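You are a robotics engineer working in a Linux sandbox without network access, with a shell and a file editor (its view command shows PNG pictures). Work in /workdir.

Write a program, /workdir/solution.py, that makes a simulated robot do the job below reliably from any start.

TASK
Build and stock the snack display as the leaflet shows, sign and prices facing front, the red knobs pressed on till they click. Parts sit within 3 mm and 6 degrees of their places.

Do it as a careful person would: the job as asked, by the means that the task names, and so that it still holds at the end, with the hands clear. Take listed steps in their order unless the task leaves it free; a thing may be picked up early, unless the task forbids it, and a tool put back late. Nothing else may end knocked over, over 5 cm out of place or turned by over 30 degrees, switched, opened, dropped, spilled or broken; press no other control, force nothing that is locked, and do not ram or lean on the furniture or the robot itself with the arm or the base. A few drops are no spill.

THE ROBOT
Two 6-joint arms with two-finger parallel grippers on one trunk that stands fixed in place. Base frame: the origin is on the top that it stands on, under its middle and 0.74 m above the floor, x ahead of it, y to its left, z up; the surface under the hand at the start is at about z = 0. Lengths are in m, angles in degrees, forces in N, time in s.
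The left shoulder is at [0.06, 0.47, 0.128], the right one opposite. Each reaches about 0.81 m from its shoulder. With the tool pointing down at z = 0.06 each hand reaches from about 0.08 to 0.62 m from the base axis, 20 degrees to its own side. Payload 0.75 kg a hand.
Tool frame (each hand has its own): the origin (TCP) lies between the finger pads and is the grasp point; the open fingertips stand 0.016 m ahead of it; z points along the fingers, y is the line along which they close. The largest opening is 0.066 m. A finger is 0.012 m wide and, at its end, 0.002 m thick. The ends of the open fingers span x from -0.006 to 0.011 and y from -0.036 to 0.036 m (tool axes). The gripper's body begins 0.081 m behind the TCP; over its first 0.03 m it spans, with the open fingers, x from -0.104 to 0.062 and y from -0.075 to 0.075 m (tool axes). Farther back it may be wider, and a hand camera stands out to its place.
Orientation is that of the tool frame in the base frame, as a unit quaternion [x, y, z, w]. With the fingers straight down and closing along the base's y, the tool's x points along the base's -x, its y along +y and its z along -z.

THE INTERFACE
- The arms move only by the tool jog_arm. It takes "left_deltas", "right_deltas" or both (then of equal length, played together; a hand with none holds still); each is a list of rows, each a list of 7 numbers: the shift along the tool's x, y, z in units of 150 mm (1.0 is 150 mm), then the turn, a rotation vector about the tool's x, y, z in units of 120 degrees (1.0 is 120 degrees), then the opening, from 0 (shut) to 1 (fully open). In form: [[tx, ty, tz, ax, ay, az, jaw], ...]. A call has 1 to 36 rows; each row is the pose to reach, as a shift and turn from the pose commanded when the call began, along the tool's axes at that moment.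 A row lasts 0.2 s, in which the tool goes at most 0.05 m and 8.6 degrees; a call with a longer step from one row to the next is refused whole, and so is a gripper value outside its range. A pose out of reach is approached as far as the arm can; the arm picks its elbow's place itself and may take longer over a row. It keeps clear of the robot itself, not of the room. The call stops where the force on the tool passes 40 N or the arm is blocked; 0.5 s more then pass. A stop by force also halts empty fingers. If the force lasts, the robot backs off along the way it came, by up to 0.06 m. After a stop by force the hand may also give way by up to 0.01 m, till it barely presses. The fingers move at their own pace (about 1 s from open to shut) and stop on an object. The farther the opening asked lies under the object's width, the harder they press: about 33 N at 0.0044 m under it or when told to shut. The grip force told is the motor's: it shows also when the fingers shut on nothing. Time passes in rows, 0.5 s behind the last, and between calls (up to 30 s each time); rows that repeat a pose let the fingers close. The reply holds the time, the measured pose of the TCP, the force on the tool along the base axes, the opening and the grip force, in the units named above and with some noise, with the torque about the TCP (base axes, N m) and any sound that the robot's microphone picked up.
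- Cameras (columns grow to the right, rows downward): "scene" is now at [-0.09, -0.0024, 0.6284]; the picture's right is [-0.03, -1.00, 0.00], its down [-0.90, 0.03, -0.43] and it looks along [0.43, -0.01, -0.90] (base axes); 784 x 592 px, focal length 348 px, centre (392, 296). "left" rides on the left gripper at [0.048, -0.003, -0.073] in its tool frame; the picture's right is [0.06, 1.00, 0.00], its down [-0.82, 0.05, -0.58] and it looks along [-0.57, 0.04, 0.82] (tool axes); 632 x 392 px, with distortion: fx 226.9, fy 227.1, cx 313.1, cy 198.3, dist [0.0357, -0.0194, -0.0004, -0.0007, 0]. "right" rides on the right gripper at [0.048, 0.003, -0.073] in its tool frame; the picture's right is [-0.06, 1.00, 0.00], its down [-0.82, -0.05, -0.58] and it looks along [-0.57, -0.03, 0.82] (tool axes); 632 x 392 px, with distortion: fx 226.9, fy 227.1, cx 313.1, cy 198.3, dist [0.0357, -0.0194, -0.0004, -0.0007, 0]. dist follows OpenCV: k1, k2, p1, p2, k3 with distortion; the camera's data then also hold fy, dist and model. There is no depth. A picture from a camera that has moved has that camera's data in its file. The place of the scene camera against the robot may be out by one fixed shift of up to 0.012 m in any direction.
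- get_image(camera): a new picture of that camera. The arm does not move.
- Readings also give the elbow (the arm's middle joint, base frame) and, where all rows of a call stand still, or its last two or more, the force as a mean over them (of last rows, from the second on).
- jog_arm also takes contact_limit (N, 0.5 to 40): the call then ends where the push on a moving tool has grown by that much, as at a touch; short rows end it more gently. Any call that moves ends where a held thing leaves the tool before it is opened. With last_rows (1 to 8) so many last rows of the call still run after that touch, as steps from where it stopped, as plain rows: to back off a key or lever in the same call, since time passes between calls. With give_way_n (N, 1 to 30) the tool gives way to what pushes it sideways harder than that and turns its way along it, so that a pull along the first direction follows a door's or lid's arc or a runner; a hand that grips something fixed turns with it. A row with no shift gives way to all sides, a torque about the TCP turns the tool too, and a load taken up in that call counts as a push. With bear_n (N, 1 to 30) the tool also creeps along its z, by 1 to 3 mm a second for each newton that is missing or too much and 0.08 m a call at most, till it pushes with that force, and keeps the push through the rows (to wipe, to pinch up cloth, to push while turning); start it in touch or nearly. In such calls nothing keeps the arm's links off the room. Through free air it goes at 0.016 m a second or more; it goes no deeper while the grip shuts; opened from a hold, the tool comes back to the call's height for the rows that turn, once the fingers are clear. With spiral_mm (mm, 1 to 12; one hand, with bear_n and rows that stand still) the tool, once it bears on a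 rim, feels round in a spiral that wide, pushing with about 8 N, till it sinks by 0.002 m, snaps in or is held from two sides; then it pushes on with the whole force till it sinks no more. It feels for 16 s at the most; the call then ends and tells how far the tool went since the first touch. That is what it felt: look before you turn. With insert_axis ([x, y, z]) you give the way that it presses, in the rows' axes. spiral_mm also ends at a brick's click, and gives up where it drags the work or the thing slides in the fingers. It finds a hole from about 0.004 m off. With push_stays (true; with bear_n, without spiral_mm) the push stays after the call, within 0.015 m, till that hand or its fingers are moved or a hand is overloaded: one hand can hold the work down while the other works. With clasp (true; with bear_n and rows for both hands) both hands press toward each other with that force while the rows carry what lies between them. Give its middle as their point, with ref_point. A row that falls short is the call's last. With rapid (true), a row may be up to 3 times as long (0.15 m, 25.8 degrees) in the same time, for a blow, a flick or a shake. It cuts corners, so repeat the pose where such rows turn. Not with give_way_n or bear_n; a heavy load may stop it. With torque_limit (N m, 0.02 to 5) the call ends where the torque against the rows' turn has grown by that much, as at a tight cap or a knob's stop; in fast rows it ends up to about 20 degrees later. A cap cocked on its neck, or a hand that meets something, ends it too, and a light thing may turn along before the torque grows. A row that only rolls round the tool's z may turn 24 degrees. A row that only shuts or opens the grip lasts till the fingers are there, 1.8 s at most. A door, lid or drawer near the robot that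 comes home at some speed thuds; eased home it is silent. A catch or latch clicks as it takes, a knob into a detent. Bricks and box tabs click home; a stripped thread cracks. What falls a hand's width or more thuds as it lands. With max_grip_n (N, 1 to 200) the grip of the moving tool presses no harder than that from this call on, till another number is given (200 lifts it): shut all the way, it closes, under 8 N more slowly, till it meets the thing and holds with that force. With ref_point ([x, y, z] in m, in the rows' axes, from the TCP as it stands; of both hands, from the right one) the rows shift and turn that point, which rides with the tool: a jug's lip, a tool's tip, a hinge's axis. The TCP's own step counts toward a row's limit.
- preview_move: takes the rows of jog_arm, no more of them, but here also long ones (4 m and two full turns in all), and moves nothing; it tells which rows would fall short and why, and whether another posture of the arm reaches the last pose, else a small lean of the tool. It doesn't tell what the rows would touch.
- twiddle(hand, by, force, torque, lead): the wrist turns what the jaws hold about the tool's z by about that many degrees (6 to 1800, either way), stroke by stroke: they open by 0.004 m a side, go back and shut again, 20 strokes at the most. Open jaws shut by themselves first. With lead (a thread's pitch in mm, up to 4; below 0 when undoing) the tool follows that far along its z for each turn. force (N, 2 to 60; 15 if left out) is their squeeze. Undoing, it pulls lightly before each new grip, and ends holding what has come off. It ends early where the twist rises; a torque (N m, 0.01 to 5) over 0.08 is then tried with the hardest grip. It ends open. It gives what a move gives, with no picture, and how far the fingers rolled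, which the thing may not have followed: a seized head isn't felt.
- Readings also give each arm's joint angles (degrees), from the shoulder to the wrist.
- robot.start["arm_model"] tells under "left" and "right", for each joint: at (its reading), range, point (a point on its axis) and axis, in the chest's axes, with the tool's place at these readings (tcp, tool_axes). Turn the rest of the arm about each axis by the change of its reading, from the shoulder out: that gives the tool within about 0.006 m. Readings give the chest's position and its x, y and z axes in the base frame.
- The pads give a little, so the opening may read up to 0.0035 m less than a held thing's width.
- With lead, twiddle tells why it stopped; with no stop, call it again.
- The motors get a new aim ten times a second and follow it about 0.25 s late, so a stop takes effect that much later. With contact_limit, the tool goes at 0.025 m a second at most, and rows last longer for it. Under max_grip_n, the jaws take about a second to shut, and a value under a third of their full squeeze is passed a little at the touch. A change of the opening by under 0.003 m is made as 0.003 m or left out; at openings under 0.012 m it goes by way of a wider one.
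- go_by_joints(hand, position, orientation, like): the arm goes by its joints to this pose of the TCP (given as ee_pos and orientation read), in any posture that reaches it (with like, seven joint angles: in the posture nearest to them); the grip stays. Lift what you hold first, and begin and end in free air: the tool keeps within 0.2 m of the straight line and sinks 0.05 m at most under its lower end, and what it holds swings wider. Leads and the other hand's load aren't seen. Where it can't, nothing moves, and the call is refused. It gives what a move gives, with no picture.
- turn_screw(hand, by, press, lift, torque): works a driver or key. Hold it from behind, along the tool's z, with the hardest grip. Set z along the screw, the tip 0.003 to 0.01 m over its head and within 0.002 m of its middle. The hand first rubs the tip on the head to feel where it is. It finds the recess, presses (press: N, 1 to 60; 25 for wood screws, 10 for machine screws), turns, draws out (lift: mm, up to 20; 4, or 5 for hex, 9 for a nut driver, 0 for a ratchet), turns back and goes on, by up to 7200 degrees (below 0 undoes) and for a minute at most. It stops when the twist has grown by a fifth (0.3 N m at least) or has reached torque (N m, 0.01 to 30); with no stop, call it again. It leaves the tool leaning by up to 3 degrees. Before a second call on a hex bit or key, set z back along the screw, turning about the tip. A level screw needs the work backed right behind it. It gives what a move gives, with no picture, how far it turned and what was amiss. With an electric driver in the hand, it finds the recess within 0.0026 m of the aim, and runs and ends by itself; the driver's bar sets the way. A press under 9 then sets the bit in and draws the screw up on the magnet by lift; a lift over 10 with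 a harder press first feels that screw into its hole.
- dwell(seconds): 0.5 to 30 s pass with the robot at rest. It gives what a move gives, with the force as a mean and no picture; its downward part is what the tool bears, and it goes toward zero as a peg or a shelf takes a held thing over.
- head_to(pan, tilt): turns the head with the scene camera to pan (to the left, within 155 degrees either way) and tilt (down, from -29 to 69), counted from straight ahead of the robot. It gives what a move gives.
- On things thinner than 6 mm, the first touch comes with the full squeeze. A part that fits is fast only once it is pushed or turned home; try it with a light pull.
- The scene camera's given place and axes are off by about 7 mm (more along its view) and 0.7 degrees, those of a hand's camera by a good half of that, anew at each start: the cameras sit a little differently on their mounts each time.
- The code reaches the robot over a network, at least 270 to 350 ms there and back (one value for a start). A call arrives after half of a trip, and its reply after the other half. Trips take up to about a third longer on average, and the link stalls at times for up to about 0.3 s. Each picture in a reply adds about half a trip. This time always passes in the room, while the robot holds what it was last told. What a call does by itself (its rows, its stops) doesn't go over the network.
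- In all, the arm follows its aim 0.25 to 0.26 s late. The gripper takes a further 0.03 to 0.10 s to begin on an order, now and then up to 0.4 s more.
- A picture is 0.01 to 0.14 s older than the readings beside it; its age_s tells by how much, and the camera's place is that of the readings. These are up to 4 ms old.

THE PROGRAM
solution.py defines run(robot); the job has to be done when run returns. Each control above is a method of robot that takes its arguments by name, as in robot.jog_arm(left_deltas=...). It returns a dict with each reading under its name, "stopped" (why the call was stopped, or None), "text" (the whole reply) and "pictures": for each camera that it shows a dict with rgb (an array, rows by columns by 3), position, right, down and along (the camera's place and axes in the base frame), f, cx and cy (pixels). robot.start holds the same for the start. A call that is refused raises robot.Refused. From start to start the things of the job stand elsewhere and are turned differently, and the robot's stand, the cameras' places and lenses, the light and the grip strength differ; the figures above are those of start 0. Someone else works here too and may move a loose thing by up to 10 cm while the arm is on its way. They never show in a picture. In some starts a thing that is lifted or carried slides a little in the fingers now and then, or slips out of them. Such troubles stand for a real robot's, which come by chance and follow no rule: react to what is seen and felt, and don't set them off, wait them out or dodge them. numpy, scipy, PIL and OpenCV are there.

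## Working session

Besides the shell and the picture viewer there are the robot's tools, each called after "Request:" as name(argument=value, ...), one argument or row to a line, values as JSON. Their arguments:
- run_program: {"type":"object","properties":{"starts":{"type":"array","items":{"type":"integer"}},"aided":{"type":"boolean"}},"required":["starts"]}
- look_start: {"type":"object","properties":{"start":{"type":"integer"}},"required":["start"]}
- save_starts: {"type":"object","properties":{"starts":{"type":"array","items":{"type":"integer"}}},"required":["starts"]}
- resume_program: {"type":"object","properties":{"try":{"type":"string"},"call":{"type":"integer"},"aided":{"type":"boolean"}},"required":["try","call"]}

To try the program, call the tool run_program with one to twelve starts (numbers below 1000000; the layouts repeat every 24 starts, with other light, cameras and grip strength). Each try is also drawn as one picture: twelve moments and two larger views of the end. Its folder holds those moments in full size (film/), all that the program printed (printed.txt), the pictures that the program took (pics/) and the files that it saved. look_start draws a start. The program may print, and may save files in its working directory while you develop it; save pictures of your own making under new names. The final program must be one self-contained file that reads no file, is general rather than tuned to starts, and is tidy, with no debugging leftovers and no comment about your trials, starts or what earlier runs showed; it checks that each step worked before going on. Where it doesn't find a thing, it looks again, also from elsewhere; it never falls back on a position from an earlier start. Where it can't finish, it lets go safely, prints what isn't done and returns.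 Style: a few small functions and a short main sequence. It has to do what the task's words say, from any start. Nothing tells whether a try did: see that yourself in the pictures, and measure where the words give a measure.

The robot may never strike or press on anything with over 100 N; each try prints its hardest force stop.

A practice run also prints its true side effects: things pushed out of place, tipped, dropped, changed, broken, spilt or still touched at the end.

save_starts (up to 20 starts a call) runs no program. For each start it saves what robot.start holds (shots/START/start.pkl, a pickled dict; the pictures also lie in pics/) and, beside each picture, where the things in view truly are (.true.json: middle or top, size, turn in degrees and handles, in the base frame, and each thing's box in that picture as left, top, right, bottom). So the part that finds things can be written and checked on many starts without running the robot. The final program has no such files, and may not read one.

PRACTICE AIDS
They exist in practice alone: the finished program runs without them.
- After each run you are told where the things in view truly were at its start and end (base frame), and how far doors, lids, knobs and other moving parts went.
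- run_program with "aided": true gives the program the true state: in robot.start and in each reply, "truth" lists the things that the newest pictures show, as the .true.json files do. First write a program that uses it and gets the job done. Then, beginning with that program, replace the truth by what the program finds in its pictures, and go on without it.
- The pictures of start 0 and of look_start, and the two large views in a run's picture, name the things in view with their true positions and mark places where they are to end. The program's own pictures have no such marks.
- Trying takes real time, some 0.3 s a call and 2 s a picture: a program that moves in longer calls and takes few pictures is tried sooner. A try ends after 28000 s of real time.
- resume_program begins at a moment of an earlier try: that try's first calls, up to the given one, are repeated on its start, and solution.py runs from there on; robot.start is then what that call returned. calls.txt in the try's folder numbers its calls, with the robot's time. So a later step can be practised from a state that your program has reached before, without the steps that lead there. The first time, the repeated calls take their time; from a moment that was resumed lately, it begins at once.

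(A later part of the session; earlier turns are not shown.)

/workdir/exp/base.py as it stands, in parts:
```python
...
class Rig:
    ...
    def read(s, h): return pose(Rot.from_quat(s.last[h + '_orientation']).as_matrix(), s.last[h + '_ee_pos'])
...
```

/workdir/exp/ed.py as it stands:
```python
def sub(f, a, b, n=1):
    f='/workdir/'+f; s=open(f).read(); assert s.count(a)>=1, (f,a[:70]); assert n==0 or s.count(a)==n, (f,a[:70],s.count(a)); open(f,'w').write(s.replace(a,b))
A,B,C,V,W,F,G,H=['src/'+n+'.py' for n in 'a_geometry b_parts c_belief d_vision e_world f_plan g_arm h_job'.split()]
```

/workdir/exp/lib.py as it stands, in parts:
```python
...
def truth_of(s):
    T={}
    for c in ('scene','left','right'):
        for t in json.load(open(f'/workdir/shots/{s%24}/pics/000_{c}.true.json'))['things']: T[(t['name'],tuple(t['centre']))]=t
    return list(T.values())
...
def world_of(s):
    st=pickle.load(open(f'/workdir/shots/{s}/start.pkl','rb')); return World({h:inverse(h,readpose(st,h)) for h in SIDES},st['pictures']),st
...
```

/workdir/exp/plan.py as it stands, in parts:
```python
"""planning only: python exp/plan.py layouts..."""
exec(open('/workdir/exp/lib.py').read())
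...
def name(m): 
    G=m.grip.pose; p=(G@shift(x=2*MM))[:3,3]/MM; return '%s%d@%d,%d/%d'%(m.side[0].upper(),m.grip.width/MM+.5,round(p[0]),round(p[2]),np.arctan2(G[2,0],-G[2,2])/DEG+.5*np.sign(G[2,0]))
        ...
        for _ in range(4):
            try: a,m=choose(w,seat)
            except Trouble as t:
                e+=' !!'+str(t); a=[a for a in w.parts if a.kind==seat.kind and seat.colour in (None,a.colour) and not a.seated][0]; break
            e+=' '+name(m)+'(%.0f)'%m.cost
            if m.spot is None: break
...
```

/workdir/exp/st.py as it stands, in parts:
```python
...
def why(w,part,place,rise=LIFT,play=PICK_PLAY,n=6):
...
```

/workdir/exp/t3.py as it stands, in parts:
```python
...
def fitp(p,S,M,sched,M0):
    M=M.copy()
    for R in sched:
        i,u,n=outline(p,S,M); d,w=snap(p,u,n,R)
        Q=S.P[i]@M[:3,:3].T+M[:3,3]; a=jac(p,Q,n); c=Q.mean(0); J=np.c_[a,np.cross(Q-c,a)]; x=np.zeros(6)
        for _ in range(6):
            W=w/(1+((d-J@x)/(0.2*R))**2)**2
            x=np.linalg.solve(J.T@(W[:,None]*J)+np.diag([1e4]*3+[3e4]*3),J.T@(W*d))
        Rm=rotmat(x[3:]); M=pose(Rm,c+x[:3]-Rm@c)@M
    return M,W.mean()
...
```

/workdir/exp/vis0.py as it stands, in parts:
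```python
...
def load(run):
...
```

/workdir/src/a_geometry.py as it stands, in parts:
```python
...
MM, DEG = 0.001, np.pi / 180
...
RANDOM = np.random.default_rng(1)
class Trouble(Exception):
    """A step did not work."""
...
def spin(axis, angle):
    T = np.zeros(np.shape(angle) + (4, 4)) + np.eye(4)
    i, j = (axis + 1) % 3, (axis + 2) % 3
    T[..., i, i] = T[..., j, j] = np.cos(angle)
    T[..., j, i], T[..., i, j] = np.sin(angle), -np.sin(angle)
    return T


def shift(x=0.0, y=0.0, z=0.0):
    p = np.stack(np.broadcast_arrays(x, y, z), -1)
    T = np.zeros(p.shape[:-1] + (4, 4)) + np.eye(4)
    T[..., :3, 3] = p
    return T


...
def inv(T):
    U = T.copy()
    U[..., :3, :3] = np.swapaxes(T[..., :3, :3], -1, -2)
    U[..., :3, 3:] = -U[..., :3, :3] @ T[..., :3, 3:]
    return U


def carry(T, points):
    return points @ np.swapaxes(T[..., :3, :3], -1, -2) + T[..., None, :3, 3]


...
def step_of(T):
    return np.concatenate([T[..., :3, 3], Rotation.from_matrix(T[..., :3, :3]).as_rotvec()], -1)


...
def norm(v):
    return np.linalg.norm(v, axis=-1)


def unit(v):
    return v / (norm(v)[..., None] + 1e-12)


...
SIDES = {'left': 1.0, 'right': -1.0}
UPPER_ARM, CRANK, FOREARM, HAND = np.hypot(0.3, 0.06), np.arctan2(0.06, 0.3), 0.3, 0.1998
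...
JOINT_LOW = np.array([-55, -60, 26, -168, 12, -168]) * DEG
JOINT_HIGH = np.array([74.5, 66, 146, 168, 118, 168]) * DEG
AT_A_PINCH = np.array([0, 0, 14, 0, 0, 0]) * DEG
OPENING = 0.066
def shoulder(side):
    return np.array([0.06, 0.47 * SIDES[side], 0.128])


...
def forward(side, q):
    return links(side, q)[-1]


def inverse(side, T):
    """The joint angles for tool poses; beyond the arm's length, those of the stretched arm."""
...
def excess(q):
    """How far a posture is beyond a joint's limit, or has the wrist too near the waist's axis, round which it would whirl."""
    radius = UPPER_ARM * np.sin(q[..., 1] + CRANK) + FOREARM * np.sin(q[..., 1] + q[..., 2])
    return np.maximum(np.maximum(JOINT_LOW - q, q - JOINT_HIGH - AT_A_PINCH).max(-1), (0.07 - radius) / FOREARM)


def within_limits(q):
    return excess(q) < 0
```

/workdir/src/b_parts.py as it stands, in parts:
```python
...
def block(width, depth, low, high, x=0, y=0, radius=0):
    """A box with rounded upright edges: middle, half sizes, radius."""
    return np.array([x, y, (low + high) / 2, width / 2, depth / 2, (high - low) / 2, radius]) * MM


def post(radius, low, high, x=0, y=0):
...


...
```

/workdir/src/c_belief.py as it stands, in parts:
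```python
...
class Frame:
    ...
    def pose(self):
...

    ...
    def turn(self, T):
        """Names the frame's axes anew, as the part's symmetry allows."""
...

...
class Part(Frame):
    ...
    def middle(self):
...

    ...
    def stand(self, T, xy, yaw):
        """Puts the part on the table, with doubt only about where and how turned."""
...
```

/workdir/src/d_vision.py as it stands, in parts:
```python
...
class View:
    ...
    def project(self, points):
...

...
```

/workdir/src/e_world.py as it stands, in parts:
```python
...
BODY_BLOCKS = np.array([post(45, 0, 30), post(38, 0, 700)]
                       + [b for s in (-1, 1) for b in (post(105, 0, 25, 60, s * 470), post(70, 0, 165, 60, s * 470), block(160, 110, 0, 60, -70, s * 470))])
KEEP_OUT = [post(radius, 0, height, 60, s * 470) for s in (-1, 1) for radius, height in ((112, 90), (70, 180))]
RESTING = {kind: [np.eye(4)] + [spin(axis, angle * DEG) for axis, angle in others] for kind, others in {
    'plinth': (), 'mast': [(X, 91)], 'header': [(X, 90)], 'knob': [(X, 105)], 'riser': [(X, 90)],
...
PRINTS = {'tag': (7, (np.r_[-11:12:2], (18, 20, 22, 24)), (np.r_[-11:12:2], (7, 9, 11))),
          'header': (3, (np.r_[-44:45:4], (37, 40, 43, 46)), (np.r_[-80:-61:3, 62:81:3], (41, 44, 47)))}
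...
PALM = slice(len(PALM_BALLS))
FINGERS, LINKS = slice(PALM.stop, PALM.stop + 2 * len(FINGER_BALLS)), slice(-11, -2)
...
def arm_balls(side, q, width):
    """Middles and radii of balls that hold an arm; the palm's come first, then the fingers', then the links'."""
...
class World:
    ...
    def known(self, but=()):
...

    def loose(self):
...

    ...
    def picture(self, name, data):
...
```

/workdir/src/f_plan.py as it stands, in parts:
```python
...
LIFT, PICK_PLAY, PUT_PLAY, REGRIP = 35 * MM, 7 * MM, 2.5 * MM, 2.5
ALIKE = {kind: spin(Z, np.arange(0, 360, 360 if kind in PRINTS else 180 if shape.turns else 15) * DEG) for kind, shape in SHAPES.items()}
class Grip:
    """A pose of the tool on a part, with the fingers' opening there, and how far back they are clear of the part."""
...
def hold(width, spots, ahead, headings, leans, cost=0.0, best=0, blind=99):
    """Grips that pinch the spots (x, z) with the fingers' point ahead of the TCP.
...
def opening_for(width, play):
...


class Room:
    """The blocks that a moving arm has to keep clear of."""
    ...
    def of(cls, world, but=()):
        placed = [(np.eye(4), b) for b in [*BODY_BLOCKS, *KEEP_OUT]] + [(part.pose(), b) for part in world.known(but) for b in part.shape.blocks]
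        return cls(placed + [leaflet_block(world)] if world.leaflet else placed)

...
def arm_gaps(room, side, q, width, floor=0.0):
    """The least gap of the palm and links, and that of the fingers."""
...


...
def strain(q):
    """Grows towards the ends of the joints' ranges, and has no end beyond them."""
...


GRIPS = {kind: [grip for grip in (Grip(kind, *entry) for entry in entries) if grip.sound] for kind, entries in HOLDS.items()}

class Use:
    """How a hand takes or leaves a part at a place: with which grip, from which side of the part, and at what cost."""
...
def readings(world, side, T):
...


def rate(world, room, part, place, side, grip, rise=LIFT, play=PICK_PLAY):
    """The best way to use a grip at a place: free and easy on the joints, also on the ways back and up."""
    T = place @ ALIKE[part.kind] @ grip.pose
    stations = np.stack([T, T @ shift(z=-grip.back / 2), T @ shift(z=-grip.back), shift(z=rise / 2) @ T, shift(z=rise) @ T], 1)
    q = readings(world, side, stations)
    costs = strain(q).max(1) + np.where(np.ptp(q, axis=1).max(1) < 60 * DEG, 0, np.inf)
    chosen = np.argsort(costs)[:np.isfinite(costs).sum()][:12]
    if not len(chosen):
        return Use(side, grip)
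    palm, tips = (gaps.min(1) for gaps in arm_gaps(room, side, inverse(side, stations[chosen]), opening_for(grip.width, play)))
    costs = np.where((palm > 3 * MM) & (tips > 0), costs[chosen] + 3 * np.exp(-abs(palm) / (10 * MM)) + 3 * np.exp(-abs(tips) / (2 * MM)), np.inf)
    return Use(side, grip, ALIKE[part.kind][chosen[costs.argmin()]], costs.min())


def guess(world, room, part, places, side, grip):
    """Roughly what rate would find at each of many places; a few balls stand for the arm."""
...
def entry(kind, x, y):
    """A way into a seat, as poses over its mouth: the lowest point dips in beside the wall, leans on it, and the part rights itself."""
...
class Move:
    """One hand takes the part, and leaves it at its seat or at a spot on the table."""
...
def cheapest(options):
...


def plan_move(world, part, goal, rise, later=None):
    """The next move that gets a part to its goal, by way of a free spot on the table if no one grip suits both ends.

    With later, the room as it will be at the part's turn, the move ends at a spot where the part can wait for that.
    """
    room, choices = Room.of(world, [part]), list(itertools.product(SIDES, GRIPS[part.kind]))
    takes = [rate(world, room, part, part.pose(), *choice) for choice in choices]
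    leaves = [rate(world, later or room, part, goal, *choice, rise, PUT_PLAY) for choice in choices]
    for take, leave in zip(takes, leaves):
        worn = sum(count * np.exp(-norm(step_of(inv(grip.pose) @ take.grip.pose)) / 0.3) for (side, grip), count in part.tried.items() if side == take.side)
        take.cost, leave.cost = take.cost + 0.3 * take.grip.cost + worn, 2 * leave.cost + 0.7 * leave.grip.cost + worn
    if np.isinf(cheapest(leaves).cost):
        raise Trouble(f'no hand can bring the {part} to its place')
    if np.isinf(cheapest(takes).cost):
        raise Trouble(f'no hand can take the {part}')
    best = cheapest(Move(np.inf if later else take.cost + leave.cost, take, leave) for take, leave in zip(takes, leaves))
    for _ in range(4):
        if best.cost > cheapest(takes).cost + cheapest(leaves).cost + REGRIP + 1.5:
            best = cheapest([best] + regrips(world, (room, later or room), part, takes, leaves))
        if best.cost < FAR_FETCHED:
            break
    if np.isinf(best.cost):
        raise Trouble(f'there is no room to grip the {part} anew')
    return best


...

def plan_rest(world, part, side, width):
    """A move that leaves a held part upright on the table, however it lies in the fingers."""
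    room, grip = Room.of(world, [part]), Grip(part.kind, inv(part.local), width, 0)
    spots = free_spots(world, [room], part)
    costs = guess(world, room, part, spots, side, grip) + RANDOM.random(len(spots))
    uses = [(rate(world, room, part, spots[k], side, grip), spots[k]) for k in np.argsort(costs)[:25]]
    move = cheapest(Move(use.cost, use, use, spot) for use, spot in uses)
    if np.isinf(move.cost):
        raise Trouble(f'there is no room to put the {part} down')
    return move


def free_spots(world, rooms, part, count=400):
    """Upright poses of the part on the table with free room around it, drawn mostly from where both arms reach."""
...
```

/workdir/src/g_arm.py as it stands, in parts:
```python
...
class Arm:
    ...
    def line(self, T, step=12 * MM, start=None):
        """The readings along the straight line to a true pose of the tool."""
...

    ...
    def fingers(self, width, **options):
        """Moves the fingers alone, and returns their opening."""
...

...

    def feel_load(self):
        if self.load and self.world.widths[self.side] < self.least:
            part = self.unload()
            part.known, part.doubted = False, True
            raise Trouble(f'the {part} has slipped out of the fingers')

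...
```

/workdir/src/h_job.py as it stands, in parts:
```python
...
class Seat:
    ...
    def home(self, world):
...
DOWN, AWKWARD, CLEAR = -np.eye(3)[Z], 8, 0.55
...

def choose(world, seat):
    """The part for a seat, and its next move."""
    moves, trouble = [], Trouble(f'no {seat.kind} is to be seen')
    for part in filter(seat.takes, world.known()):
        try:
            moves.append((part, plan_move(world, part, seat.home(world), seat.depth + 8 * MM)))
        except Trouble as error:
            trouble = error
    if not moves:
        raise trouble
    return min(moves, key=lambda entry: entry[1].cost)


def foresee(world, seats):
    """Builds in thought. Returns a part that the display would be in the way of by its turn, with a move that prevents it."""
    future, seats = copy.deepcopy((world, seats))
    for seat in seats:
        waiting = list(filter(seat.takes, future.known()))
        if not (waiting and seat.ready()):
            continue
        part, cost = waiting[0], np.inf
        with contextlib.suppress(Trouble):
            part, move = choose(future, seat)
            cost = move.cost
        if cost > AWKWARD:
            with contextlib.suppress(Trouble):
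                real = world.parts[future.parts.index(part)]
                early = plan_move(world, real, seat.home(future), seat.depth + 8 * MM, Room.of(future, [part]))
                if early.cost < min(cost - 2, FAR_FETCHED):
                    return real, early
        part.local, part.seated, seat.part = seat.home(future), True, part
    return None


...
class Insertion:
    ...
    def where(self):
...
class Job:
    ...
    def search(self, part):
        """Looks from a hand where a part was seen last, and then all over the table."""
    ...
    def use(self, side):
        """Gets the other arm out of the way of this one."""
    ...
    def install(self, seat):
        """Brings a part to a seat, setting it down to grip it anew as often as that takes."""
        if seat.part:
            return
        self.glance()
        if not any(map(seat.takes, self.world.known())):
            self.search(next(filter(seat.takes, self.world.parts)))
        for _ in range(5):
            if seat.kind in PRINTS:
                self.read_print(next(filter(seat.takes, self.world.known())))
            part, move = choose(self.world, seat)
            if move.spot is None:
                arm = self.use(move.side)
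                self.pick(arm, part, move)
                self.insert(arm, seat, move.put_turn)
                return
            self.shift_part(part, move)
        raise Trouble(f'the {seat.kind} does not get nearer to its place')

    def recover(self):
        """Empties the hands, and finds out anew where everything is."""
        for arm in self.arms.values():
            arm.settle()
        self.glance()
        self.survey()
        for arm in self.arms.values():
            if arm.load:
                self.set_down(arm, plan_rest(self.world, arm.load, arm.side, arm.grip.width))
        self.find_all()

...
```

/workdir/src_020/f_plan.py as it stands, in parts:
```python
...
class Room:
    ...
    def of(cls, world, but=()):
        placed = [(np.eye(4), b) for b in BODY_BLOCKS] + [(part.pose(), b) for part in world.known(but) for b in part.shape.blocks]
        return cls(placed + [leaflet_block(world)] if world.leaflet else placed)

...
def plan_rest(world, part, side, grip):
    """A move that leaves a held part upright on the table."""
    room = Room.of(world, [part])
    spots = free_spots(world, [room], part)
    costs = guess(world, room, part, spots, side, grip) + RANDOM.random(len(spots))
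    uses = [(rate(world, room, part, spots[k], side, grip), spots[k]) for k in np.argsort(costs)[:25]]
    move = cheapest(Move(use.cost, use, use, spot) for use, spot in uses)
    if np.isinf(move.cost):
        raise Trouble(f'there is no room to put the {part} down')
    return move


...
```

```bash
cd /workdir; export OMP_NUM_THREADS=1; cat > /tmp/t.py <<'E'
exec(open('/workdir/exp/st.py').read())
L=pickle.load(open('/workdir/exp/layouts.pkl','rb'))
s=5; w,st=world_of(s)
for a,T in zip(w.parts,L[s]['poses']): a.stand(T,1,1)
p=w.picture('scene',st['pictures']['scene']); w.leaflet=p.project(carry(inv(p.camera.pose()),L[s]['leaf'])),L[s]['lean']
for a in w.parts:
    if a.kind=='knob': print(a.middle(), norm(a.middle()[:2]-shoulder('left')[:2]),norm(a.middle()[:2]-shoulder('right')[:2])); why(w,a,a.pose())
print(sorted(round(min(norm(T[:2,3]-shoulder(h)[:2]) for h in SIDES),3) for s in range(24) for T in L[s]['poses'])[:14])
E
python /tmp/t.py; grep -v "^$" runs/021_start0/printed.txt | head -30 | cut -c1-200
```

```text
[0.14 0.37 0.02] 0.12648187280563644 0.8451396804580628
left 27 [ 3. 21.] 20 over [ -26.  -42.  -10. -166.  -47. -165.] palm [12. 38. 26.] tips [ 1.9 14.3  1.9]
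left 27 [ 3. 21.] 20 over [ -20.  -42.  -10. -166.  -47. -163.] palm [12. 38. 26.] tips [ 0.9 13.3  0.9]
left 27 [ 3. 20.] 30 over [ -26.  -51.  -15. -166.  -41. -165.] palm [16. 48. 43.] tips [ 0.5 18.7  0.5]
left 27 [ 2. 21.] 10 over [ -25.  -33.   -5. -167.  -43. -164.] palm [ 8. 16.  9.] tips [-0.   9.3  3. ]
left 27 [ 3. 20.] 30 over [ -19.  -51.  -15. -165.  -41. -164.] palm [16. 49. 43.] tips [-0.5 17.8 -0.5]
left 27 [ 0. 22.] -30 over [ -12.  -49.  -14. -161.  -41.    3.] palm [ 3. 23. 10.] tips [-0.3 17.5 -0.3]
[0.01 0.33 0.02] 0.14493256019445522 0.8052148502813196
left 27 [ 3. 20.] 40 over [   5.  -55.  -15. -145.  -41. -146.] palm [11. 38. 26.] tips [ 2.1 15.7  2.9]
left 27 [-1. 22.] -50 over [   2.  -56.  -18. -144.  -35.   -3.] palm [-2. 26. 13.] tips [4.  7.7 5.5]
left 27 [-0. 22.] -40 over [   5.  -54.  -15. -145.  -40.   -7.] palm [ 1. 31. 24.] tips [-0.5 17.2  1.5]
left 27 [-2. 22.] -60 over [  -0.  -48.  -22. -143.  -30.    0.] palm [-5. 23.  4.] tips [-3.2 -0.7  7. ]
left 27 [ 3. 20.] 30 over [   9.  -47.  -11. -148.  -46. -140.] palm [ 2. 34. 28.] tips [-4.  10.7 -0.9]
left 27 [ 3. 20.] 40 over [  12.  -58.  -18. -151.  -38. -150.] palm [14. 42. 42.] tips [-0.9  8.2  6.9]
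[np.float64(0.126), np.float64(0.138), np.float64(0.139), np.float64(0.144), np.float64(0.145), np.float64(0.147), np.float64(0.15), np.float64(0.153), np.float64(0.154), np.float64(0.155), np.float64(0.156), np.float64(0.157), np.float64(0.157), np.float64(0.159)]
296.88852548599243 every row is in reach
```

```bash
cd /workdir; export OMP_NUM_THREADS=1; cat >> /tmp/t.py <<'E'
print('----')
a=[a for a in w.parts if a.kind=='knob'][1]
print([(str(b),(b.middle()/MM).round().tolist()) for b in w.parts if norm(b.middle()-a.middle())<.22])
keep=KEEP_OUT
for g in GRIPS['knob']:
    G=g.pose
    for k,A in enumerate(ALIKE['knob']):
        T=a.pose()@A@g.pose; S=np.stack([T,T@shift(z=-g.back),shift(z=LIFT)@T]); q=readings(w,'left',S)
        if within_limits(q).all():
            KEEP_OUT=[]; p0,t0=arm_gaps(Room.of(w,[a]),'left',inverse('left',S),opening_for(g.width,PICK_PLAY))
            KEEP_OUT=keep; p1,t1=arm_gaps(Room.of(w,[a]),'left',inverse('left',S),opening_for(g.width,PICK_PLAY))
            if p0.min()>-.004 and t0.min()>-.004: print(round(np.arctan2(G[2,0],-G[2,2])/DEG),k,(q[0]/DEG).round(),'palm',(p0/MM).round(),(p1/MM).round(),'tips',(t0/MM).round(1),(t1/MM).round(1))
E
python /tmp/t.py | sed -n '/----/,$p'; cat dev/selfcol.py
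```

```text
----
[('shelf', [227.0, 367.0, 12.0]), ('knob', [139.0, 371.0, 16.0]), ('knob', [11.0, 334.0, 16.0]), ('riser', [81.0, 290.0, 27.0]), ('riser', [29.0, 115.0, 27.0])]
-50 11 [  61.    4.  152.   36.   69. -162.] palm [ 3. 29. 11.] [-28.  -3.   7.] tips [ 2.1  3.9 23. ] [-17.5  -9.3 -12.6]
-40 11 [  66.   -5.  154.   34.   63. -153.] palm [ 5. 18.  5.] [-17.  11.   5.] tips [ 3.5 16.6 22.7] [-18.7 -10.  -14.1]
-30 11 [  74.  -14.  156.   30.   58. -142.] palm [-1.  7. -1.] [-8.  7. -1.] tips [ 3.4 20.1 22.4] [-19.1 -10.  -11.4]
30 23 [ 73. -13. 156.  30.  58.  37.] palm [ 2. 11.  2.] [-12.  11.   2.] tips [ 6.4 21.9 23. ] [-19.  -10.4 -11.3]
40 22 [ 72.  -1. 149.  28.  66.  22.] palm [11. 36. 31.] [-11.  18.  14.] tips [ 7.7 24.9 24.6] [-9.1  4.4 -5.4]
40 23 [ 65.  -4. 154.  34.  63.  26.] palm [ 8. 22.  8.] [-22.   6.   8.] tips [ 3.8 12.9 23.7] [-18.3  -8.7 -12.9]
import json, time
def run(robot):
    job = Job(robot); rng = np.random.default_rng(int(robot.start['left_ee_pos'][0] * 1e4)); out = []
    for arm in job.arms.values(): arm.rise()
    for arm in job.arms.values(): arm.park(0.22)
    room = Room([(np.eye(4), b) for b in BODY_BLOCKS]); t0 = time.time()
    while len(out) < 420:
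        side = list(SIDES)[len(out) % 2]; s = SIDES[side]; arm = job.arms[side]
        mode = rng.random()
        p = [rng.uniform(-0.06, 0.28), s * rng.uniform(0.2, 0.62), rng.uniform(0.01, 0.22)] if mode < 0.7 else [rng.uniform(-0.05, 0.2), s * rng.uniform(-0.05, 0.25), rng.uniform(0.02, 0.3)]
        T = shift(*p) @ spin(Z, rng.uniform(0, 7)) @ spin(Y, np.pi + rng.uniform(-60, 60) * DEG)
        b = inverse(side, T)
        if not (np.all(b > JOINT_LOW) and np.all(b < JOINT_HIGH + AT_A_PINCH + [0, 0, .03, 0, 0, 0])): continue
        gap = min(arm_gaps(room, side, b, OPENING, -1))
        if not (-0.03 < gap < 0.03 or (b[2] > 146 * DEG and gap > -0.03 and rng.random() < .5)): continue
        a = arm.aim; q = a + np.outer(np.linspace(0, 1, 37)[1:] ** 0.5, b - a)
        steps = step_of(inv(forward(side, a)) @ forward(side, q))
        rows = np.c_[steps[:, :3] / 0.15, steps[:, 3:] / (120 * DEG), np.full(36, 1.0)]
        try: txt = robot.preview_move(**{side + '_deltas': rows.tolist()})['text']
        except robot.Refused as e: txt = 'REFUSED ' + str(e)
        out.append(dict(h=side, a=a.tolist(), b=b.tolist(), text=txt))
    json.dump(out, open('prev.json', 'w')); print(time.time() - t0, out[-1]['text'][:200])
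```

```bash
cd /workdir; export OMP_NUM_THREADS=1; grep -E "=====|pick|TROUBLE|in hand" runs/020_start29/log.txt | sed -n '/right knob/,$p' | head -14 | cut -c1-200; cat > exp/self.py <<'E'
exec(open('/workdir/exp/st.py').read())
import collections
D=sum([json.load(open(f)) for f in glob.glob('/workdir/runs/021_start*/prev.json')],[])
print(collections.Counter(re_.split('why')[0][:60] for re_ in [d['text'] for d in D]).most_common(3))
E
python exp/self.py; python - <<'E'
import json,glob
D=json.load(open('/workdir/runs/021_start0/prev.json'))
for d in [d for d in D if 'every row' not in d['text']][:3]: print(d['text'][:500])
E
```

```text
 194  416.3 ===== right knob
 195  416.3 pick knob [ 23. 325.  16.] left w27@-2,21 lean-40 cost4.5
 200  432.6 TROUBLE in must_follow : the left arm was left hand out of reach, approached as far as the arm can
 204  442.6 ===== right knob
 205  442.6 pick knob [ 23. 325.  16.] left w27@2,21 lean40 cost4.6
 211  455.6 TROUBLE in must_follow : the left arm was left hand out of reach, approached as far as the arm can
 214  461.8 ===== right knob
 215  461.8 pick knob [ 23. 325.  16.] left w27@-1,21 lean-30 cost6.1
 220  475.6 TROUBLE in must_follow : the left arm was left hand out of reach, approached as far as the arm can
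 224  485.2 ===== right knob
 225  485.2 pick knob [ 23. 325.  16.] left w27@2,21 lean40 cost6.7
 231  498.0 TROUBLE in must_follow : the left arm was left hand out of reach, approached as far as the arm can
 234  504.1 ===== right knob
 235  504.1 pick knob [ 22. 325.  16.] left w27@-2,21 lean-40 cost7.6
[('every row is in reach', 749), ('right hand would fall short: row 36 (row 36: the arm would m', 26), ('right hand would fall short: row 30, 31, 32, 33, 34, 35, 36 ', 26)]
left hand would fall short: row 32, 33, 34, 35, 36 (row 32: the arm would meet the robot's body; short by 0.004 m and 3.0 degrees; no clear posture reaches the last pose from here)
right hand would fall short: row 25, 26, 27, 28, 29, 30, 31, 32, 33, 34, 35, 36 (row 25: the arm would meet the robot's body; short by 0.005 m and 2.0 degrees; no clear posture reaches the last pose from here)
left hand would fall short: row 21, 22, 23, 24, 25, 26, 27, 28, 29, 30, 31, 32, 33, 34, 35, 36 (row 21: the arm would meet the robot's body; short by 0.008 m and 3.0 degrees; no clear posture reaches the last pose from here)
```

```bash
cd /workdir; export OMP_NUM_THREADS=1; cat > exp/self.py <<'E'
exec(open('/workdir/exp/st.py').read())
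import re
from scipy.optimize import least_squares
D=sum([json.load(open(f)) for f in glob.glob('/workdir/runs/021_start*/prev.json')],[])
Bd=[];Fr=[]
sh=np.linspace(0,1,37)**.5
for d in D:
    a,b=np.array(d['a']),np.array(d['b']); m=re.search(r"\(row (\d+): the arm would meet the robot's body; short by ([\d.]+) m",d['text'])
    if m:
        k=int(m[1]); q=a+(b-a)*(sh[k]+sh[k-1])/2; Bd.append(q)
    elif 'every row' in d['text']: Fr.append(b)
Bd=np.array(Bd);Fr=np.array(Fr)
near=lambda q: norm(forward('left',q)[:,:2,3]-shoulder('left')[:2])<.26
Bd=Bd[near(Bd)&(Bd[:,0]<75*DEG)]; Fr=Fr[near(Fr)]; print(len(Bd),len(Fr))
def cyl(P,R,h):
    r=norm(P[...,:2]-shoulder('left')[:2])-R; z=P[...,2]-h
    return np.hypot(r.clip(0),z.clip(0))+np.minimum(np.maximum(r,z),0)
def box(P,cx,hx,hy,h):
    d=np.stack([abs(P[...,0]-cx)-hx,abs(P[...,1]-.47)-hy,P[...,2]-h],-1); return norm(d.clip(0))+d.max(-1).clip(None,0)
def m_balls(q,x,sel):
    P,r=arm_balls('left',q,OPENING); return (cyl(P[:,sel],x[0],x[1])-r[sel]).min(1)
def m_box(q,x,sel):
    P,r=arm_balls('left',q,OPENING); return (box(P[:,sel],*x[:4])-r[sel]).min(1)-x[4]
def m_caps(q,x):
    P=carry(forward('left',q),np.outer(np.linspace(-.2,x[2],15),[0,0,1])); return cyl(P,x[0],x[1]).min(1)-x[3]
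HF=slice(FINGERS.stop)
models={'palm+fingers cyl':(lambda q,x:m_balls(q,x,HF),[.11,.09]),'palm cyl':(lambda q,x:m_balls(q,x,PALM),[.11,.09]),'capsule':(m_caps,[.1,.08,-.02,.05]),
 'hand box':(lambda q,x:m_box(q,x,HF),[.03,.1,.1,.08,.01]),'palm box':(lambda q,x:m_box(q,x,PALM),[.03,.1,.1,.08,.01])}
for n,(f,x0) in models.items():
    r=least_squares(lambda x:np.r_[f(Bd,x),f(Fr,x).clip(None,0)]/MM,x0,loss='soft_l1',f_scale=3,diff_step=.02)
    e=f(Bd,r.x)/MM; print(n,(r.x/MM).round(),'boundary',np.percentile(e,[2,10,25,50,75,90,98]).round(),'free',np.percentile(f(Fr,r.x)/MM,[0,2,10]).round())
E
python exp/self.py
```

```text
458 699
palm+fingers cyl [110.  89.] boundary [-9. -7. -4. -0.  5. 45. 79.] free [-13.  -3.   4.]
palm cyl [ 98. 169.] boundary [-27. -16.  -5.   5.  22.  44.  59.] free [-47. -34. -13.]
capsule [-90. -36. -49. 287.] boundary [-22. -12.  -5.   2.   9.  17.  24.] free [-29. -15.  -2.]
hand box [ 48. 154. 124. 133. -42.] boundary [-11.  -8.  -5.   0.   7.  42.  77.] free [-16.  -5.   3.]
palm box [ 31. 186. 134. 234. -67.] boundary [-23. -15.  -4.   5.  18.  35.  54.] free [-49. -28. -12.]
```

```bash
cd /workdir; export OMP_NUM_THREADS=1; cat >> exp/self.py <<'E'
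im=np.full((620,1240,3),255,'u1')
for Q,col in ((Bd,None),):
    P,r=arm_balls('left',Q,OPENING); P,r=P[:,HF],r[HF]; g=cyl(P,.09,.06)-r; k=g.argmin(1); e=m_balls(Q,[.11,.089],HF)
    for i in range(len(Q)):
        p=P[i,k[i]]-shoulder('left')*[1,1,0]; rad=norm(p[:2]); n=np.array([max(rad-.09,0),max(p[2]-.06,0)]); n=unit(n)*r[k[i]]
        rr,zz=rad-n[0],p[2]-n[1]; c=(0,0,255) if k[i]>=PALM.stop else (255,0,0)
        cv2.circle(im,(int(rr*2500),int(600-zz*2500)),2,c,-1)
        if zz<.085: cv2.circle(im,(int(930+p[0]/rad*rr*1800),int(150-p[1]/rad*rr*1800)),2,c,-1)
for v in (0,.05,.1,.15,.2): cv2.line(im,(int(v*2500),0),(int(v*2500),620),(200,200,200)); cv2.line(im,(0,int(600-v*2500)),(600,int(600-v*2500)),(200,200,200))
cv2.circle(im,(930,150),int(.11*1800),(200,200,200)); cv2.circle(im,(930,150),3,(0,0,0),-1)
cv2.imwrite('/workdir/v/a.png',im)
bad=Bd[e>.015]; print((bad[:12]/DEG).round())
E
python exp/self.py | tail -12
```

```text
[[  19.  -52.  141.   25.  116. -118.]
 [  73.  -47.  148.   15.   94.   45.]
 [ -42.  -25.  139.  -14.   92.  141.]
 [  15.  -38.  146.  -24.  103.  112.]
 [ -33.  -25.  141.   -0.  114.   -0.]
 [ -17.  -10.  141.    7.  102.    7.]
 [ -38.  -23.  143.   16.   97.   20.]
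 [   3.  -27.  147.   28.  105.   30.]
 [  -4.  -26.  141.   13.  112.   15.]
 [ -26.  -49.  140.    9.  111. -140.]
 [ -13.  -53.  142.   19.  108. -119.]
 [  14.  -43.  140.   19.  111. -115.]]
```

View /workdir/v/a.png

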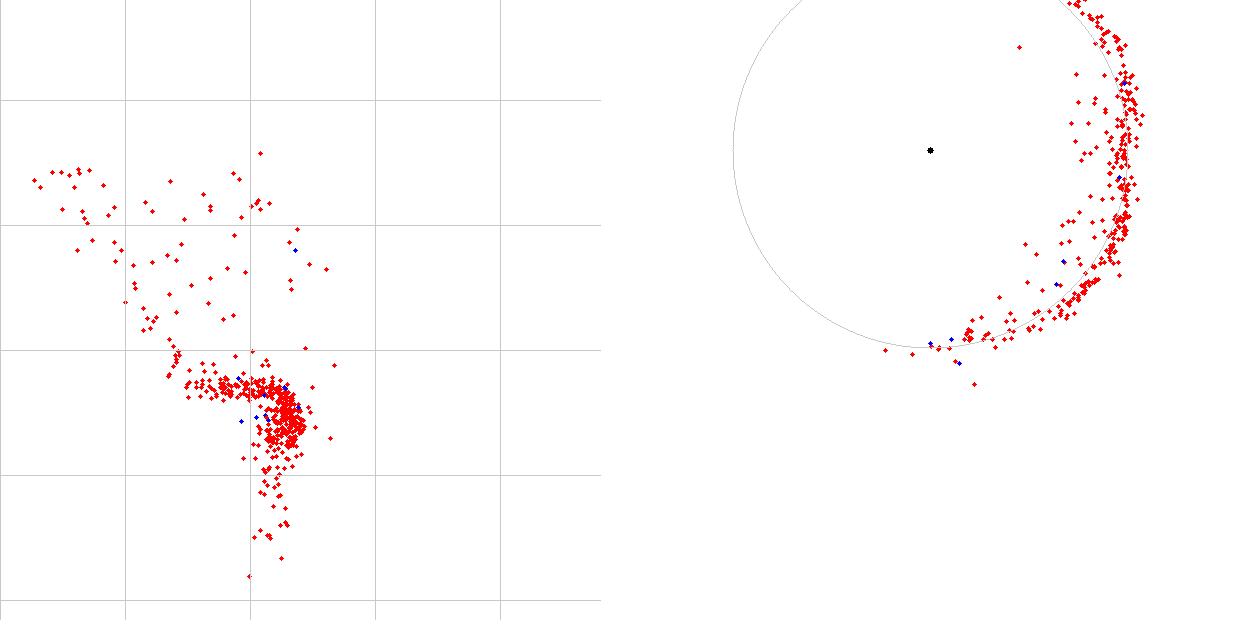

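```bash
cd /workdir; cat > /tmp/e4.py <<'E'
exec(open('/workdir/exp/ed.py').read())
sub(A,'''    """How far a posture is beyond a joint's limit, or has the wrist too near the waist's axis, round which it would whirl."""
    radius = UPPER_ARM * np.sin(q[..., 1] + CRANK) + FOREARM * np.sin(q[..., 1] + q[..., 2])
    return np.maximum(np.maximum(JOINT_LOW - q, q - JOINT_HIGH - AT_A_PINCH).max(-1), (0.07 - radius) / FOREARM)''',
'''    """How far a posture is beyond a joint's limit, folded up too tightly, or with the wrist too near the waist's axis."""
    radius = UPPER_ARM * np.sin(q[..., 1] + CRANK) + FOREARM * np.sin(q[..., 1] + q[..., 2])
    beyond = np.maximum(JOINT_LOW - q, q - JOINT_HIGH - AT_A_PINCH).max(-1)
    return np.max([beyond, q[..., 2] + q[..., 4] - 230 * DEG, (0.07 - radius) / FOREARM], 0)''')
sub(W,'''KEEP_OUT = [post(radius, 0, height, 60, s * 470) for s in (-1, 1) for radius, height in ((112, 90), (70, 180))]
''','')
sub(W,"post(105, 0, 25, 60, s * 470)","post(101, 0, 75, 60, s * 470)")
sub(F,"[*BODY_BLOCKS, *KEEP_OUT]] +","BODY_BLOCKS] +")
sub(F,'''GRIPS = {kind''','''BODY, SHYNESS = Room([(np.eye(4), b) for b in BODY_BLOCKS]), 13 * MM
GRIPS = {kind''')
sub(F,'''    costs = np.where((palm > 3 * MM) & (tips > 0), costs[chosen] + 3 * np.exp(-abs(palm) / (10 * MM)) + 3 * np.exp(-abs(tips) / (2 * MM)), np.inf)
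''','''    own = np.minimum(*arm_gaps(BODY, side, q[chosen, :4:3], opening_for(grip.width, play), -1)).min(1) - SHYNESS
    crowding = np.exp(-abs(palm) / (10 * MM)) + np.exp(-abs(tips) / (2 * MM)) + np.exp(-own.clip(-8 * MM) / (5 * MM))
    costs = np.where((palm > 3 * MM) & (tips > 0), costs[chosen] + 3 * crowding, np.inf)
''')
sub(F,'''def plan_move(world, part, goal, rise, later=None):''','''def wear(part, side, grip):
    """The cost of a grip for being like those that have failed on the part."""
    return sum(count * np.exp(-norm(step_of(inv(failed.pose) @ grip.pose)) / 0.3) for (hand, failed), count in part.tried.items() if hand == side)


def ways_to_take(world, room, part):
    takes = [rate(world, room, part, part.pose(), side, grip) for side in SIDES for grip in GRIPS[part.kind]]
    for take in takes:
        take.cost += 0.3 * take.grip.cost + wear(part, take.side, take.grip)
    return takes


def plan_move(world, part, goal, rise, later=None):''')
sub(F,'''    room, choices = Room.of(world, [part]), list(itertools.product(SIDES, GRIPS[part.kind]))
    takes = [rate(world, room, part, part.pose(), *choice) for choice in choices]
    leaves = [rate(world, later or room, part, goal, *choice, rise, PUT_PLAY) for choice in choices]
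    for take, leave in zip(takes, leaves):
        worn = sum(count * np.exp(-norm(step_of(inv(grip.pose) @ take.grip.pose)) / 0.3) for (side, grip), count in part.tried.items() if side == take.side)
        take.cost, leave.cost = take.cost + 0.3 * take.grip.cost + worn, 2 * leave.cost + 0.7 * leave.grip.cost + worn
''','''    room = Room.of(world, [part])
    takes = ways_to_take(world, room, part)
    leaves = [rate(world, later or room, part, goal, take.side, take.grip, rise, PUT_PLAY) for take in takes]
    for leave in leaves:
        leave.cost = 2 * leave.cost + 0.7 * leave.grip.cost + wear(part, leave.side, leave.grip)
''')
sub(F,'''def plan_rest(world, part, side, width):
    """A move that leaves a held part upright on the table, however it lies in the fingers."""
    room, grip = Room.of(world, [part]), Grip(part.kind, inv(part.local), width, 0)
    spots = free_spots(world, [room], part)
    costs = guess(world, room, part, spots, side, grip) + RANDOM.random(len(spots))
    uses = [(rate(world, room, part, spots[k], side, grip), spots[k]) for k in np.argsort(costs)[:25]]
    move = cheapest(Move(use.cost, use, use, spot) for use, spot in uses)
    if np.isinf(move.cost):
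        raise Trouble(f'there is no room to put the {part} down')
    return move
''','''def plan_rest(world, part, takes, shun=None):
    """A move that leaves a part upright on the table, well away from the point to shun."""
    room, moves = Room.of(world, [part]), []
    spots = free_spots(world, [room], part)
    if shun is not None:
        spots = spots[norm(spots[:, :3, 3] - shun) > 0.2]
    for take in takes:
        costs = guess(world, room, part, spots, take.side, take.grip) + RANDOM.random(len(spots))
        for spot in spots[np.argsort(costs)[:25]]:
            leave = rate(world, room, part, spot, take.side, take.grip)
            moves.append(Move(take.cost + leave.cost, take, leave, spot))
    if not any(np.isfinite(move.cost) for move in moves):
        raise Trouble(f'there is no room to put the {part} down')
    return cheapest(moves)


def make_room(world, part):
    """Returns a loose neighbour that makes a part hard to take, with a move that gets it out of the way."""
    def effort(*gone):
        return cheapest(ways_to_take(world, Room.of(world, [part, *gone]), part)).cost

    def distance(other):
        return norm(carry(other.pose(), other.shape.outline) - part.middle()).min()

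    near = sorted((other for other in world.loose() if other not in (part, world.plinth) and distance(other) < 0.18), key=distance)
    if (now := effort()) > 6 and effort(*near) < now - 3:
        for other in sorted(near, key=effort):
            takes = sorted(ways_to_take(world, Room.of(world, [other]), other), key=lambda take: take.cost)
            with contextlib.suppress(Trouble):
                return other, plan_rest(world, other, takes[:5], part.middle())
    return None
''')
sub(H,"plan_rest(self.world, arm.load, arm.side, arm.grip.width))","plan_rest(self.world, arm.load, [arm.present_use()]))")
sub(G,'''    def feel_load(self):''','''    def present_use(self):
        """The grip as the load lies in the fingers now."""
        return Use(self.side, Grip(self.load.kind, inv(self.load.local), self.grip.width, 0), np.eye(4), 0)

    def feel_load(self):''')
sub(H,'''def choose(world, seat):
    """The part for a seat, and its next move."""
    moves, trouble = [], Trouble(f'no {seat.kind} is to be seen')
    for part in filter(seat.takes, world.known()):
        try:
            moves.append((part, plan_move(world, part, seat.home(world), seat.depth + 8 * MM)))
        except Trouble as error:
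            trouble = error
    if not moves:
        raise trouble
    return min(moves, key=lambda entry: entry[1].cost)
''','''def choose(world, seat):
    """The part for a seat and its next move, or else a neighbour that has to be moved first."""
    moves, trouble, parts = [], Trouble(f'no {seat.kind} is to be seen'), list(filter(seat.takes, world.known()))
    for part in parts:
        try:
            moves.append((part, plan_move(world, part, seat.home(world), seat.depth + 8 * MM)))
        except Trouble as error:
            trouble = error
    moves.sort(key=lambda entry: entry[1].cost)
    if not moves or moves[0][1].cost > AWKWARD:
        moves = list(filter(None, (make_room(world, part) for part in ([moves[0][0]] if moves else parts)))) + moves
    if not moves:
        raise trouble
    return moves[0]
''')
sub(H,'''            part, move = choose(future, seat)
            cost = move.cost
''','''            part, move = choose(future, seat)
            while not seat.takes(part) and move.spot is not None and (cleared := cleared + 1) < 4:
                part.stand(move.spot, 1, 1)
                part, move = choose(future, seat)
            cost = move.cost
''')
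E
python /tmp/e4.py; grep -n "def foresee" -A26 src/h_job.py
```

```text
67:def foresee(world, seats):
68-    """Builds in thought. Returns a part that the display would be in the way of by its turn, with a move that prevents it."""
69-    future, seats = copy.deepcopy((world, seats))
70-    for seat in seats:
71-        waiting = list(filter(seat.takes, future.known()))
72-        if not (waiting and seat.ready()):
73-            continue
74-        part, cost = waiting[0], np.inf
75-        with contextlib.suppress(Trouble):
76-            part, move = choose(future, seat)
77-            while not seat.takes(part) and move.spot is not None and (cleared := cleared + 1) < 4:
78-                part.stand(move.spot, 1, 1)
79-                part, move = choose(future, seat)
80-            cost = move.cost
81-        if cost > AWKWARD:
82-            with contextlib.suppress(Trouble):
83-                real = world.parts[future.parts.index(part)]
84-                early = plan_move(world, real, seat.home(future), seat.depth + 8 * MM, Room.of(future, [part]))
85-                if early.cost < min(cost - 2, FAR_FETCHED):
86-                    return real, early
87-        part.local, part.seated, seat.part = seat.home(future), True, part
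88-    return None
89-
90-
91-def sits(part, home):
92-    """A seat holds a part from all sides, so what tells most is whether it has gone down."""
93-    off, tilt = carry(inv(home), part.middle()[None])[0] - part.shape.middle, step_of(inv(home) @ part.pose())[3:]
```

```bash
cd /workdir; cat > /tmp/e5.py <<'E'
exec(open('/workdir/exp/ed.py').read())
sub(H,'''            while not seat.takes(part) and move.spot is not None and (cleared := cleared + 1) < 4:
                part.stand(move.spot, 1, 1)
                part, move = choose(future, seat)
''','')
sub(H,'''    """The part for a seat and its next move, or else a neighbour that has to be moved first."""
    moves, trouble, parts = [], Trouble(f'no {seat.kind} is to be seen'), list(filter(seat.takes, world.known()))
    for part in parts:
''','''    """The part for a seat, and its next move."""
    moves, trouble = [], Trouble(f'no {seat.kind} is to be seen')
    for part in filter(seat.takes, world.known()):
''')
sub(H,'''    moves.sort(key=lambda entry: entry[1].cost)
    if not moves or moves[0][1].cost > AWKWARD:
        moves = list(filter(None, (make_room(world, part) for part in ([moves[0][0]] if moves else parts)))) + moves
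    if not moves:
        raise trouble
    return moves[0]
''','''    if not moves:
        raise trouble
    return min(moves, key=lambda entry: entry[1].cost)


def next_move(world, seat):
    """Where all parts for a seat are hemmed in, a neighbour has to be moved first."""
    clearings = [make_room(world, part) for part in filter(seat.takes, world.known())]
    return clearings[0] if clearings and all(clearings) else choose(world, seat)
''')
sub(H,"            part, move = choose(self.world, seat)\n","            part, move = next_move(self.world, seat)\n")
sub(H,'''        for _ in range(5):
            if seat.kind in PRINTS:''','''        for _ in range(6):
            if seat.kind in PRINTS:''')
sub('exp/plan.py',"a,m=choose(w,seat)","a,m=next_move(w,seat)")
sub('exp/plan.py',"e+=' '+name(m)","e+=' '+('' if seat.takes(a) else '!CLEAR '+str(a))+name(m)")
E
python /tmp/e5.py; export OMP_NUM_THREADS=1; (python exp/plan.py 0 1 2 3 4 5 6 7 8 9 10 11 > /tmp/p1.txt 2>&1 &  python exp/plan.py 12 13 14 15 16 17 18 19 20 21 22 23 > /tmp/p2.txt 2>&1; wait); cat /tmp/p1.txt /tmp/p2.txt | cut -c1-330
```

```text
0 yaw -87 42s regrips 2 bag R3@-7,85/-40(8)
1 yaw -89 32s regrips 1 
2 yaw -4 46s regrips 4 
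3 yaw -100 42s regrips 4 
4 yaw 91 70s regrips 2 STAGE blue bag L52@0,49/-30(6); STAGE green tag L36@0,31/-40(8); bag R3@-6,86/-30(10); bag R3@-6,86/-30(8)
5 yaw -80 38s regrips 5 kno L27@1,21/20(7); kno !CLEAR riserL28@1,33/30(1) L27@-3,20/-60(13); bag R3@-6,86/-30(8)
6 yaw -88 30s regrips 2 
7 yaw -178 39s regrips 7 
8 yaw 13 29s regrips 3 
9 yaw -91 30s regrips 3 
10 yaw -93 24s regrips 1 
11 yaw -179 51s regrips 9 
12 yaw -19 53s regrips 2 
13 yaw 171 102s regrips 4 STAGE riser L28@-1,33/-30(4); STAGE pink bag R52@0,60/-40(6); STAGE pink bag L52@0,59/-50(6); STAGE pink tag R14@-4,32/30(6); bag R52@0,76/0(8)
14 yaw -96 36s regrips 3 
15 yaw 0 27s regrips 1 
16 yaw -89 32s regrips 3 
17 yaw -85 43s regrips 3 STAGE pink bag L26@-3,37/-40(5)
18 yaw -90 30s regrips 3 
19 yaw -90 28s regrips 2 
20 yaw 86 40s regrips 7 
21 yaw -92 56s regrips 6 STAGE blue bag L52@0,61/-20(5)
22 yaw 179 50s regrips 6 STAGE blue bag L52@0,72/-60(6)
23 yaw -90 33s regrips 4 
```

```bash
cd /workdir; export OMP_NUM_THREADS=1; cat > /tmp/t.py <<'E'
exec(open('/workdir/exp/st.py').read())
L=pickle.load(open('/workdir/exp/layouts.pkl','rb'))
s=5; w,st=world_of(s)
for a,T in zip(w.parts,L[s]['poses']): a.stand(T,1,1)
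print([t['centre'] for t in truth_of(5) if 'knob' in t['name']])
a=[a for a in w.parts if a.kind=='knob'][1]; r=[b for b in w.parts if b.kind=='riser'][0]
room=Room.of(w,[a,r]+[b for b in w.parts if b.kind=='knob'])
for t in sorted(ways_to_take(w,room,a),key=lambda t:t.cost)[:8]:
    if np.isinf(t.cost): break
    G=t.grip.pose; T=a.pose()@t.turn@G; S=np.stack([T,T@shift(z=-t.grip.back),shift(z=LIFT)@T]); q=inverse('left',S)
    print(round(t.cost,1),round(np.arctan2(G[2,0],-G[2,2])/DEG),(q[0]/DEG).round(),strain(q).round(1),'own',*[(x/MM).round() for x in arm_gaps(BODY,'left',q,.041,-1)],'room',*[(x/MM).round() for x in arm_gaps(room,'left',q,.041)])
E
python /tmp/t.py
```

```text
[]
11.9 -60 [  65.   15.  143.   31.   78. -168.] [1.8 1.3 1.4] own [12. 40. 23.] [ 8. 26. 11.] room [ 5. 23. 23.] [ 5. 23. 11.]
19.0 -50 [  68.    7.  147.   30.   72. -163.] [1.8 1.2 1.5] own [ 6. 36. 29.] [ 4. 21. 10.] room [ 6. 36. 29.] [ 4. 21. 10.]
20.8 40 [ 72.  -1. 149.  28.  66.  22.] [1.9 1.  1.6] own [ 4. 36. 31.] [ 2. 17.  9.] room [ 4. 36. 31.] [ 2. 17.  9.]
21.9 -40 [  73.   -2.  150.   28.   66. -157.] [2.3 1.3 1.9] own [ 4. 37. 26.] [ 0. 16.  9.] room [ 4. 37. 26.] [ 0. 16.  9.]
```

```bash
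cd /workdir; python - <<'E'
import pickle
s=pickle.load(open('shots/5/start.pkl','rb'))
for j in s['arm_model']['left']['joints'] if 'joints' in s['arm_model']['left'] else s['arm_model']['left']: print(j if isinstance(j,str) else {k:j[k] for k in ('range','at')})
E
grep -n "knob" runs/020_start29/*.txt | grep -v "^runs/020_start29/log\|replies" | head -5 | cut -c1-300; grep "look.*knob" runs/020_start29/log.txt | tail -3 | cut -c1-200; grep faults runs/020_start*/log.txt | grep left | cut -c6-100
```

```text
at
range
point
axis
slides
tcp
tool_axes
runs/020_start29/printed.txt:11:Not in place: right knob, left riser, right riser, lower shelf, upper shelf, upper green bag, upper pink bag, upper blue bag, lower green bag, lower pink bag, lower blue bag, pink tag, green tag, blue tag
 257  553.6    look knob:ok(e0.73 p0.56 s0 n57 d0.4/0.1)
 266  573.6    look knob:ok(e0.77 p0.64 s0 n48 d0.4/0.0)
 268  577.4    look knob:ok(e0.81 p0.82 s0 n66 d0.3/0.0)
020_start24/log.txt:  48  125.9    faults left [ 1.1  0.7 -0.8 -0.  -3.3  3. ]
020_start25/log.txt:  22   68.0    faults left [-2.  -1.3  1.   6.1 -0.6  3. ]
020_start26/log.txt:  22   59.6    faults left [ 0.   0.1  0.2 -1.1  0.7 -1. ]
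020_start27/log.txt:  22   63.4    faults left [-0.9  0.1  0.5  1.1  0.3 -2.9]
020_start28/log.txt:  22   63.6    faults left [-0.3  0.3 -0.6  1.1 -0.5 -0.7]
020_start29/log.txt:  28   72.5    faults left [-0.6  0.4 -0.1  0.9 -0.   1.4]
020_start30/log.txt:  66  166.8    faults left [-0.4 -0.4  0.2  0.8  1.3  1.9]
020_start31/log.txt:  22   66.2    faults left [ 1.4  0.3 -0.6 -0.9 -1.6  2.4]
020_start32/log.txt:  21   58.2    faults left [-1.2  0.6 -0.4  0.9  3.4 -1.6]
020_start33/log.txt:  23   66.0    faults left [-0.3  0.4  0.1  1.   1.1  0.8]
020_start34/log.txt:  23   68.9    faults left [-1.1  0.3 -0.7  1.2  0.  -5.3]
020_start35/log.txt:  37   98.9    faults left [-1.  -1.1  0.5  3.5  1.5  3.3]
```

```bash
cd /workdir; python - <<'E'
import pickle
s=pickle.load(open('shots/5/start.pkl','rb'))
print(s['arm_model']['left']['range'])
E
```

```text
[[-175.0, 175.0], [-104.0, 70.0], [0.0, 0.0], [2.0, 178.0], [-175.0, 175.0], [-105.0, 126.0], [-175.0, 175.0]]
```

```bash
cd /workdir; export OMP_NUM_THREADS=1; cat >> /tmp/t.py <<'E'
print('--')
res=[]
for g in GRIPS['knob']+[Grip('knob',*e) for e in hold(27,[(0,18.5)],3,[0],[-65,-55,45,55])]:
  for roll in (0,-15,15):
    for yaw in np.arange(0,360,3):
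        T=a.pose()@spin(Z,yaw*DEG)@g.pose@spin(Z,roll*DEG); q=inverse('left',T)
        if q[0]<74.5*DEG and q[2]<158*DEG:
            own=min(arm_gaps(BODY,'left',q,.035,-1)); fl=[x.round(3) for x in arm_gaps(Room([(shift(5,5),block(1,1,0,1))]),'left',q,.035)]
            if min(fl)>0: res.append((round(own/MM,1),round(np.arctan2(g.pose[2,0],-g.pose[2,2])/DEG),roll,(q/DEG).round().tolist(),fl))
for r in sorted(res,key=lambda r:-r[0])[:14]: print(*r)
E
python /tmp/t.py | sed -n '/^--/,$p'
```

```text
--
22.2 -60 15 [74.0, 18.0, 138.0, 25.0, 81.0, 177.0] [np.float64(0.006), np.float64(0.001)]
21.1 -60 15 [72.0, 17.0, 139.0, 26.0, 81.0, 177.0] [np.float64(0.006), np.float64(0.001)]
20.6 -60 0 [74.0, 18.0, 138.0, 25.0, 81.0, -168.0] [np.float64(0.005), np.float64(0.005)]
20.3 -60 -15 [74.0, 18.0, 138.0, 25.0, 81.0, -153.0] [np.float64(0.006), np.float64(0.001)]
20.3 -55 15 [73.0, 13.0, 141.0, 26.0, 78.0, 178.0] [np.float64(0.015), np.float64(0.001)]
19.8 -60 0 [72.0, 17.0, 139.0, 26.0, 81.0, -168.0] [np.float64(0.005), np.float64(0.005)]
19.8 -60 -15 [72.0, 17.0, 139.0, 26.0, 81.0, -153.0] [np.float64(0.006), np.float64(0.001)]
19.3 -60 15 [71.0, 17.0, 140.0, 27.0, 80.0, 177.0] [np.float64(0.006), np.float64(0.001)]
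19.1 -60 -15 [71.0, 17.0, 140.0, 27.0, 80.0, -153.0] [np.float64(0.006), np.float64(0.001)]
19.1 -55 -15 [73.0, 13.0, 141.0, 26.0, 78.0, -152.0] [np.float64(0.015), np.float64(0.001)]
18.7 -55 0 [73.0, 13.0, 141.0, 26.0, 78.0, -167.0] [np.float64(0.013), np.float64(0.004)]
18.2 -60 0 [71.0, 17.0, 140.0, 27.0, 80.0, -168.0] [np.float64(0.005), np.float64(0.005)]
17.9 -55 15 [72.0, 13.0, 142.0, 27.0, 77.0, 179.0] [np.float64(0.015), np.float64(0.001)]
17.6 -60 -15 [69.0, 16.0, 141.0, 29.0, 79.0, -153.0] [np.float64(0.006), np.float64(0.001)]
```

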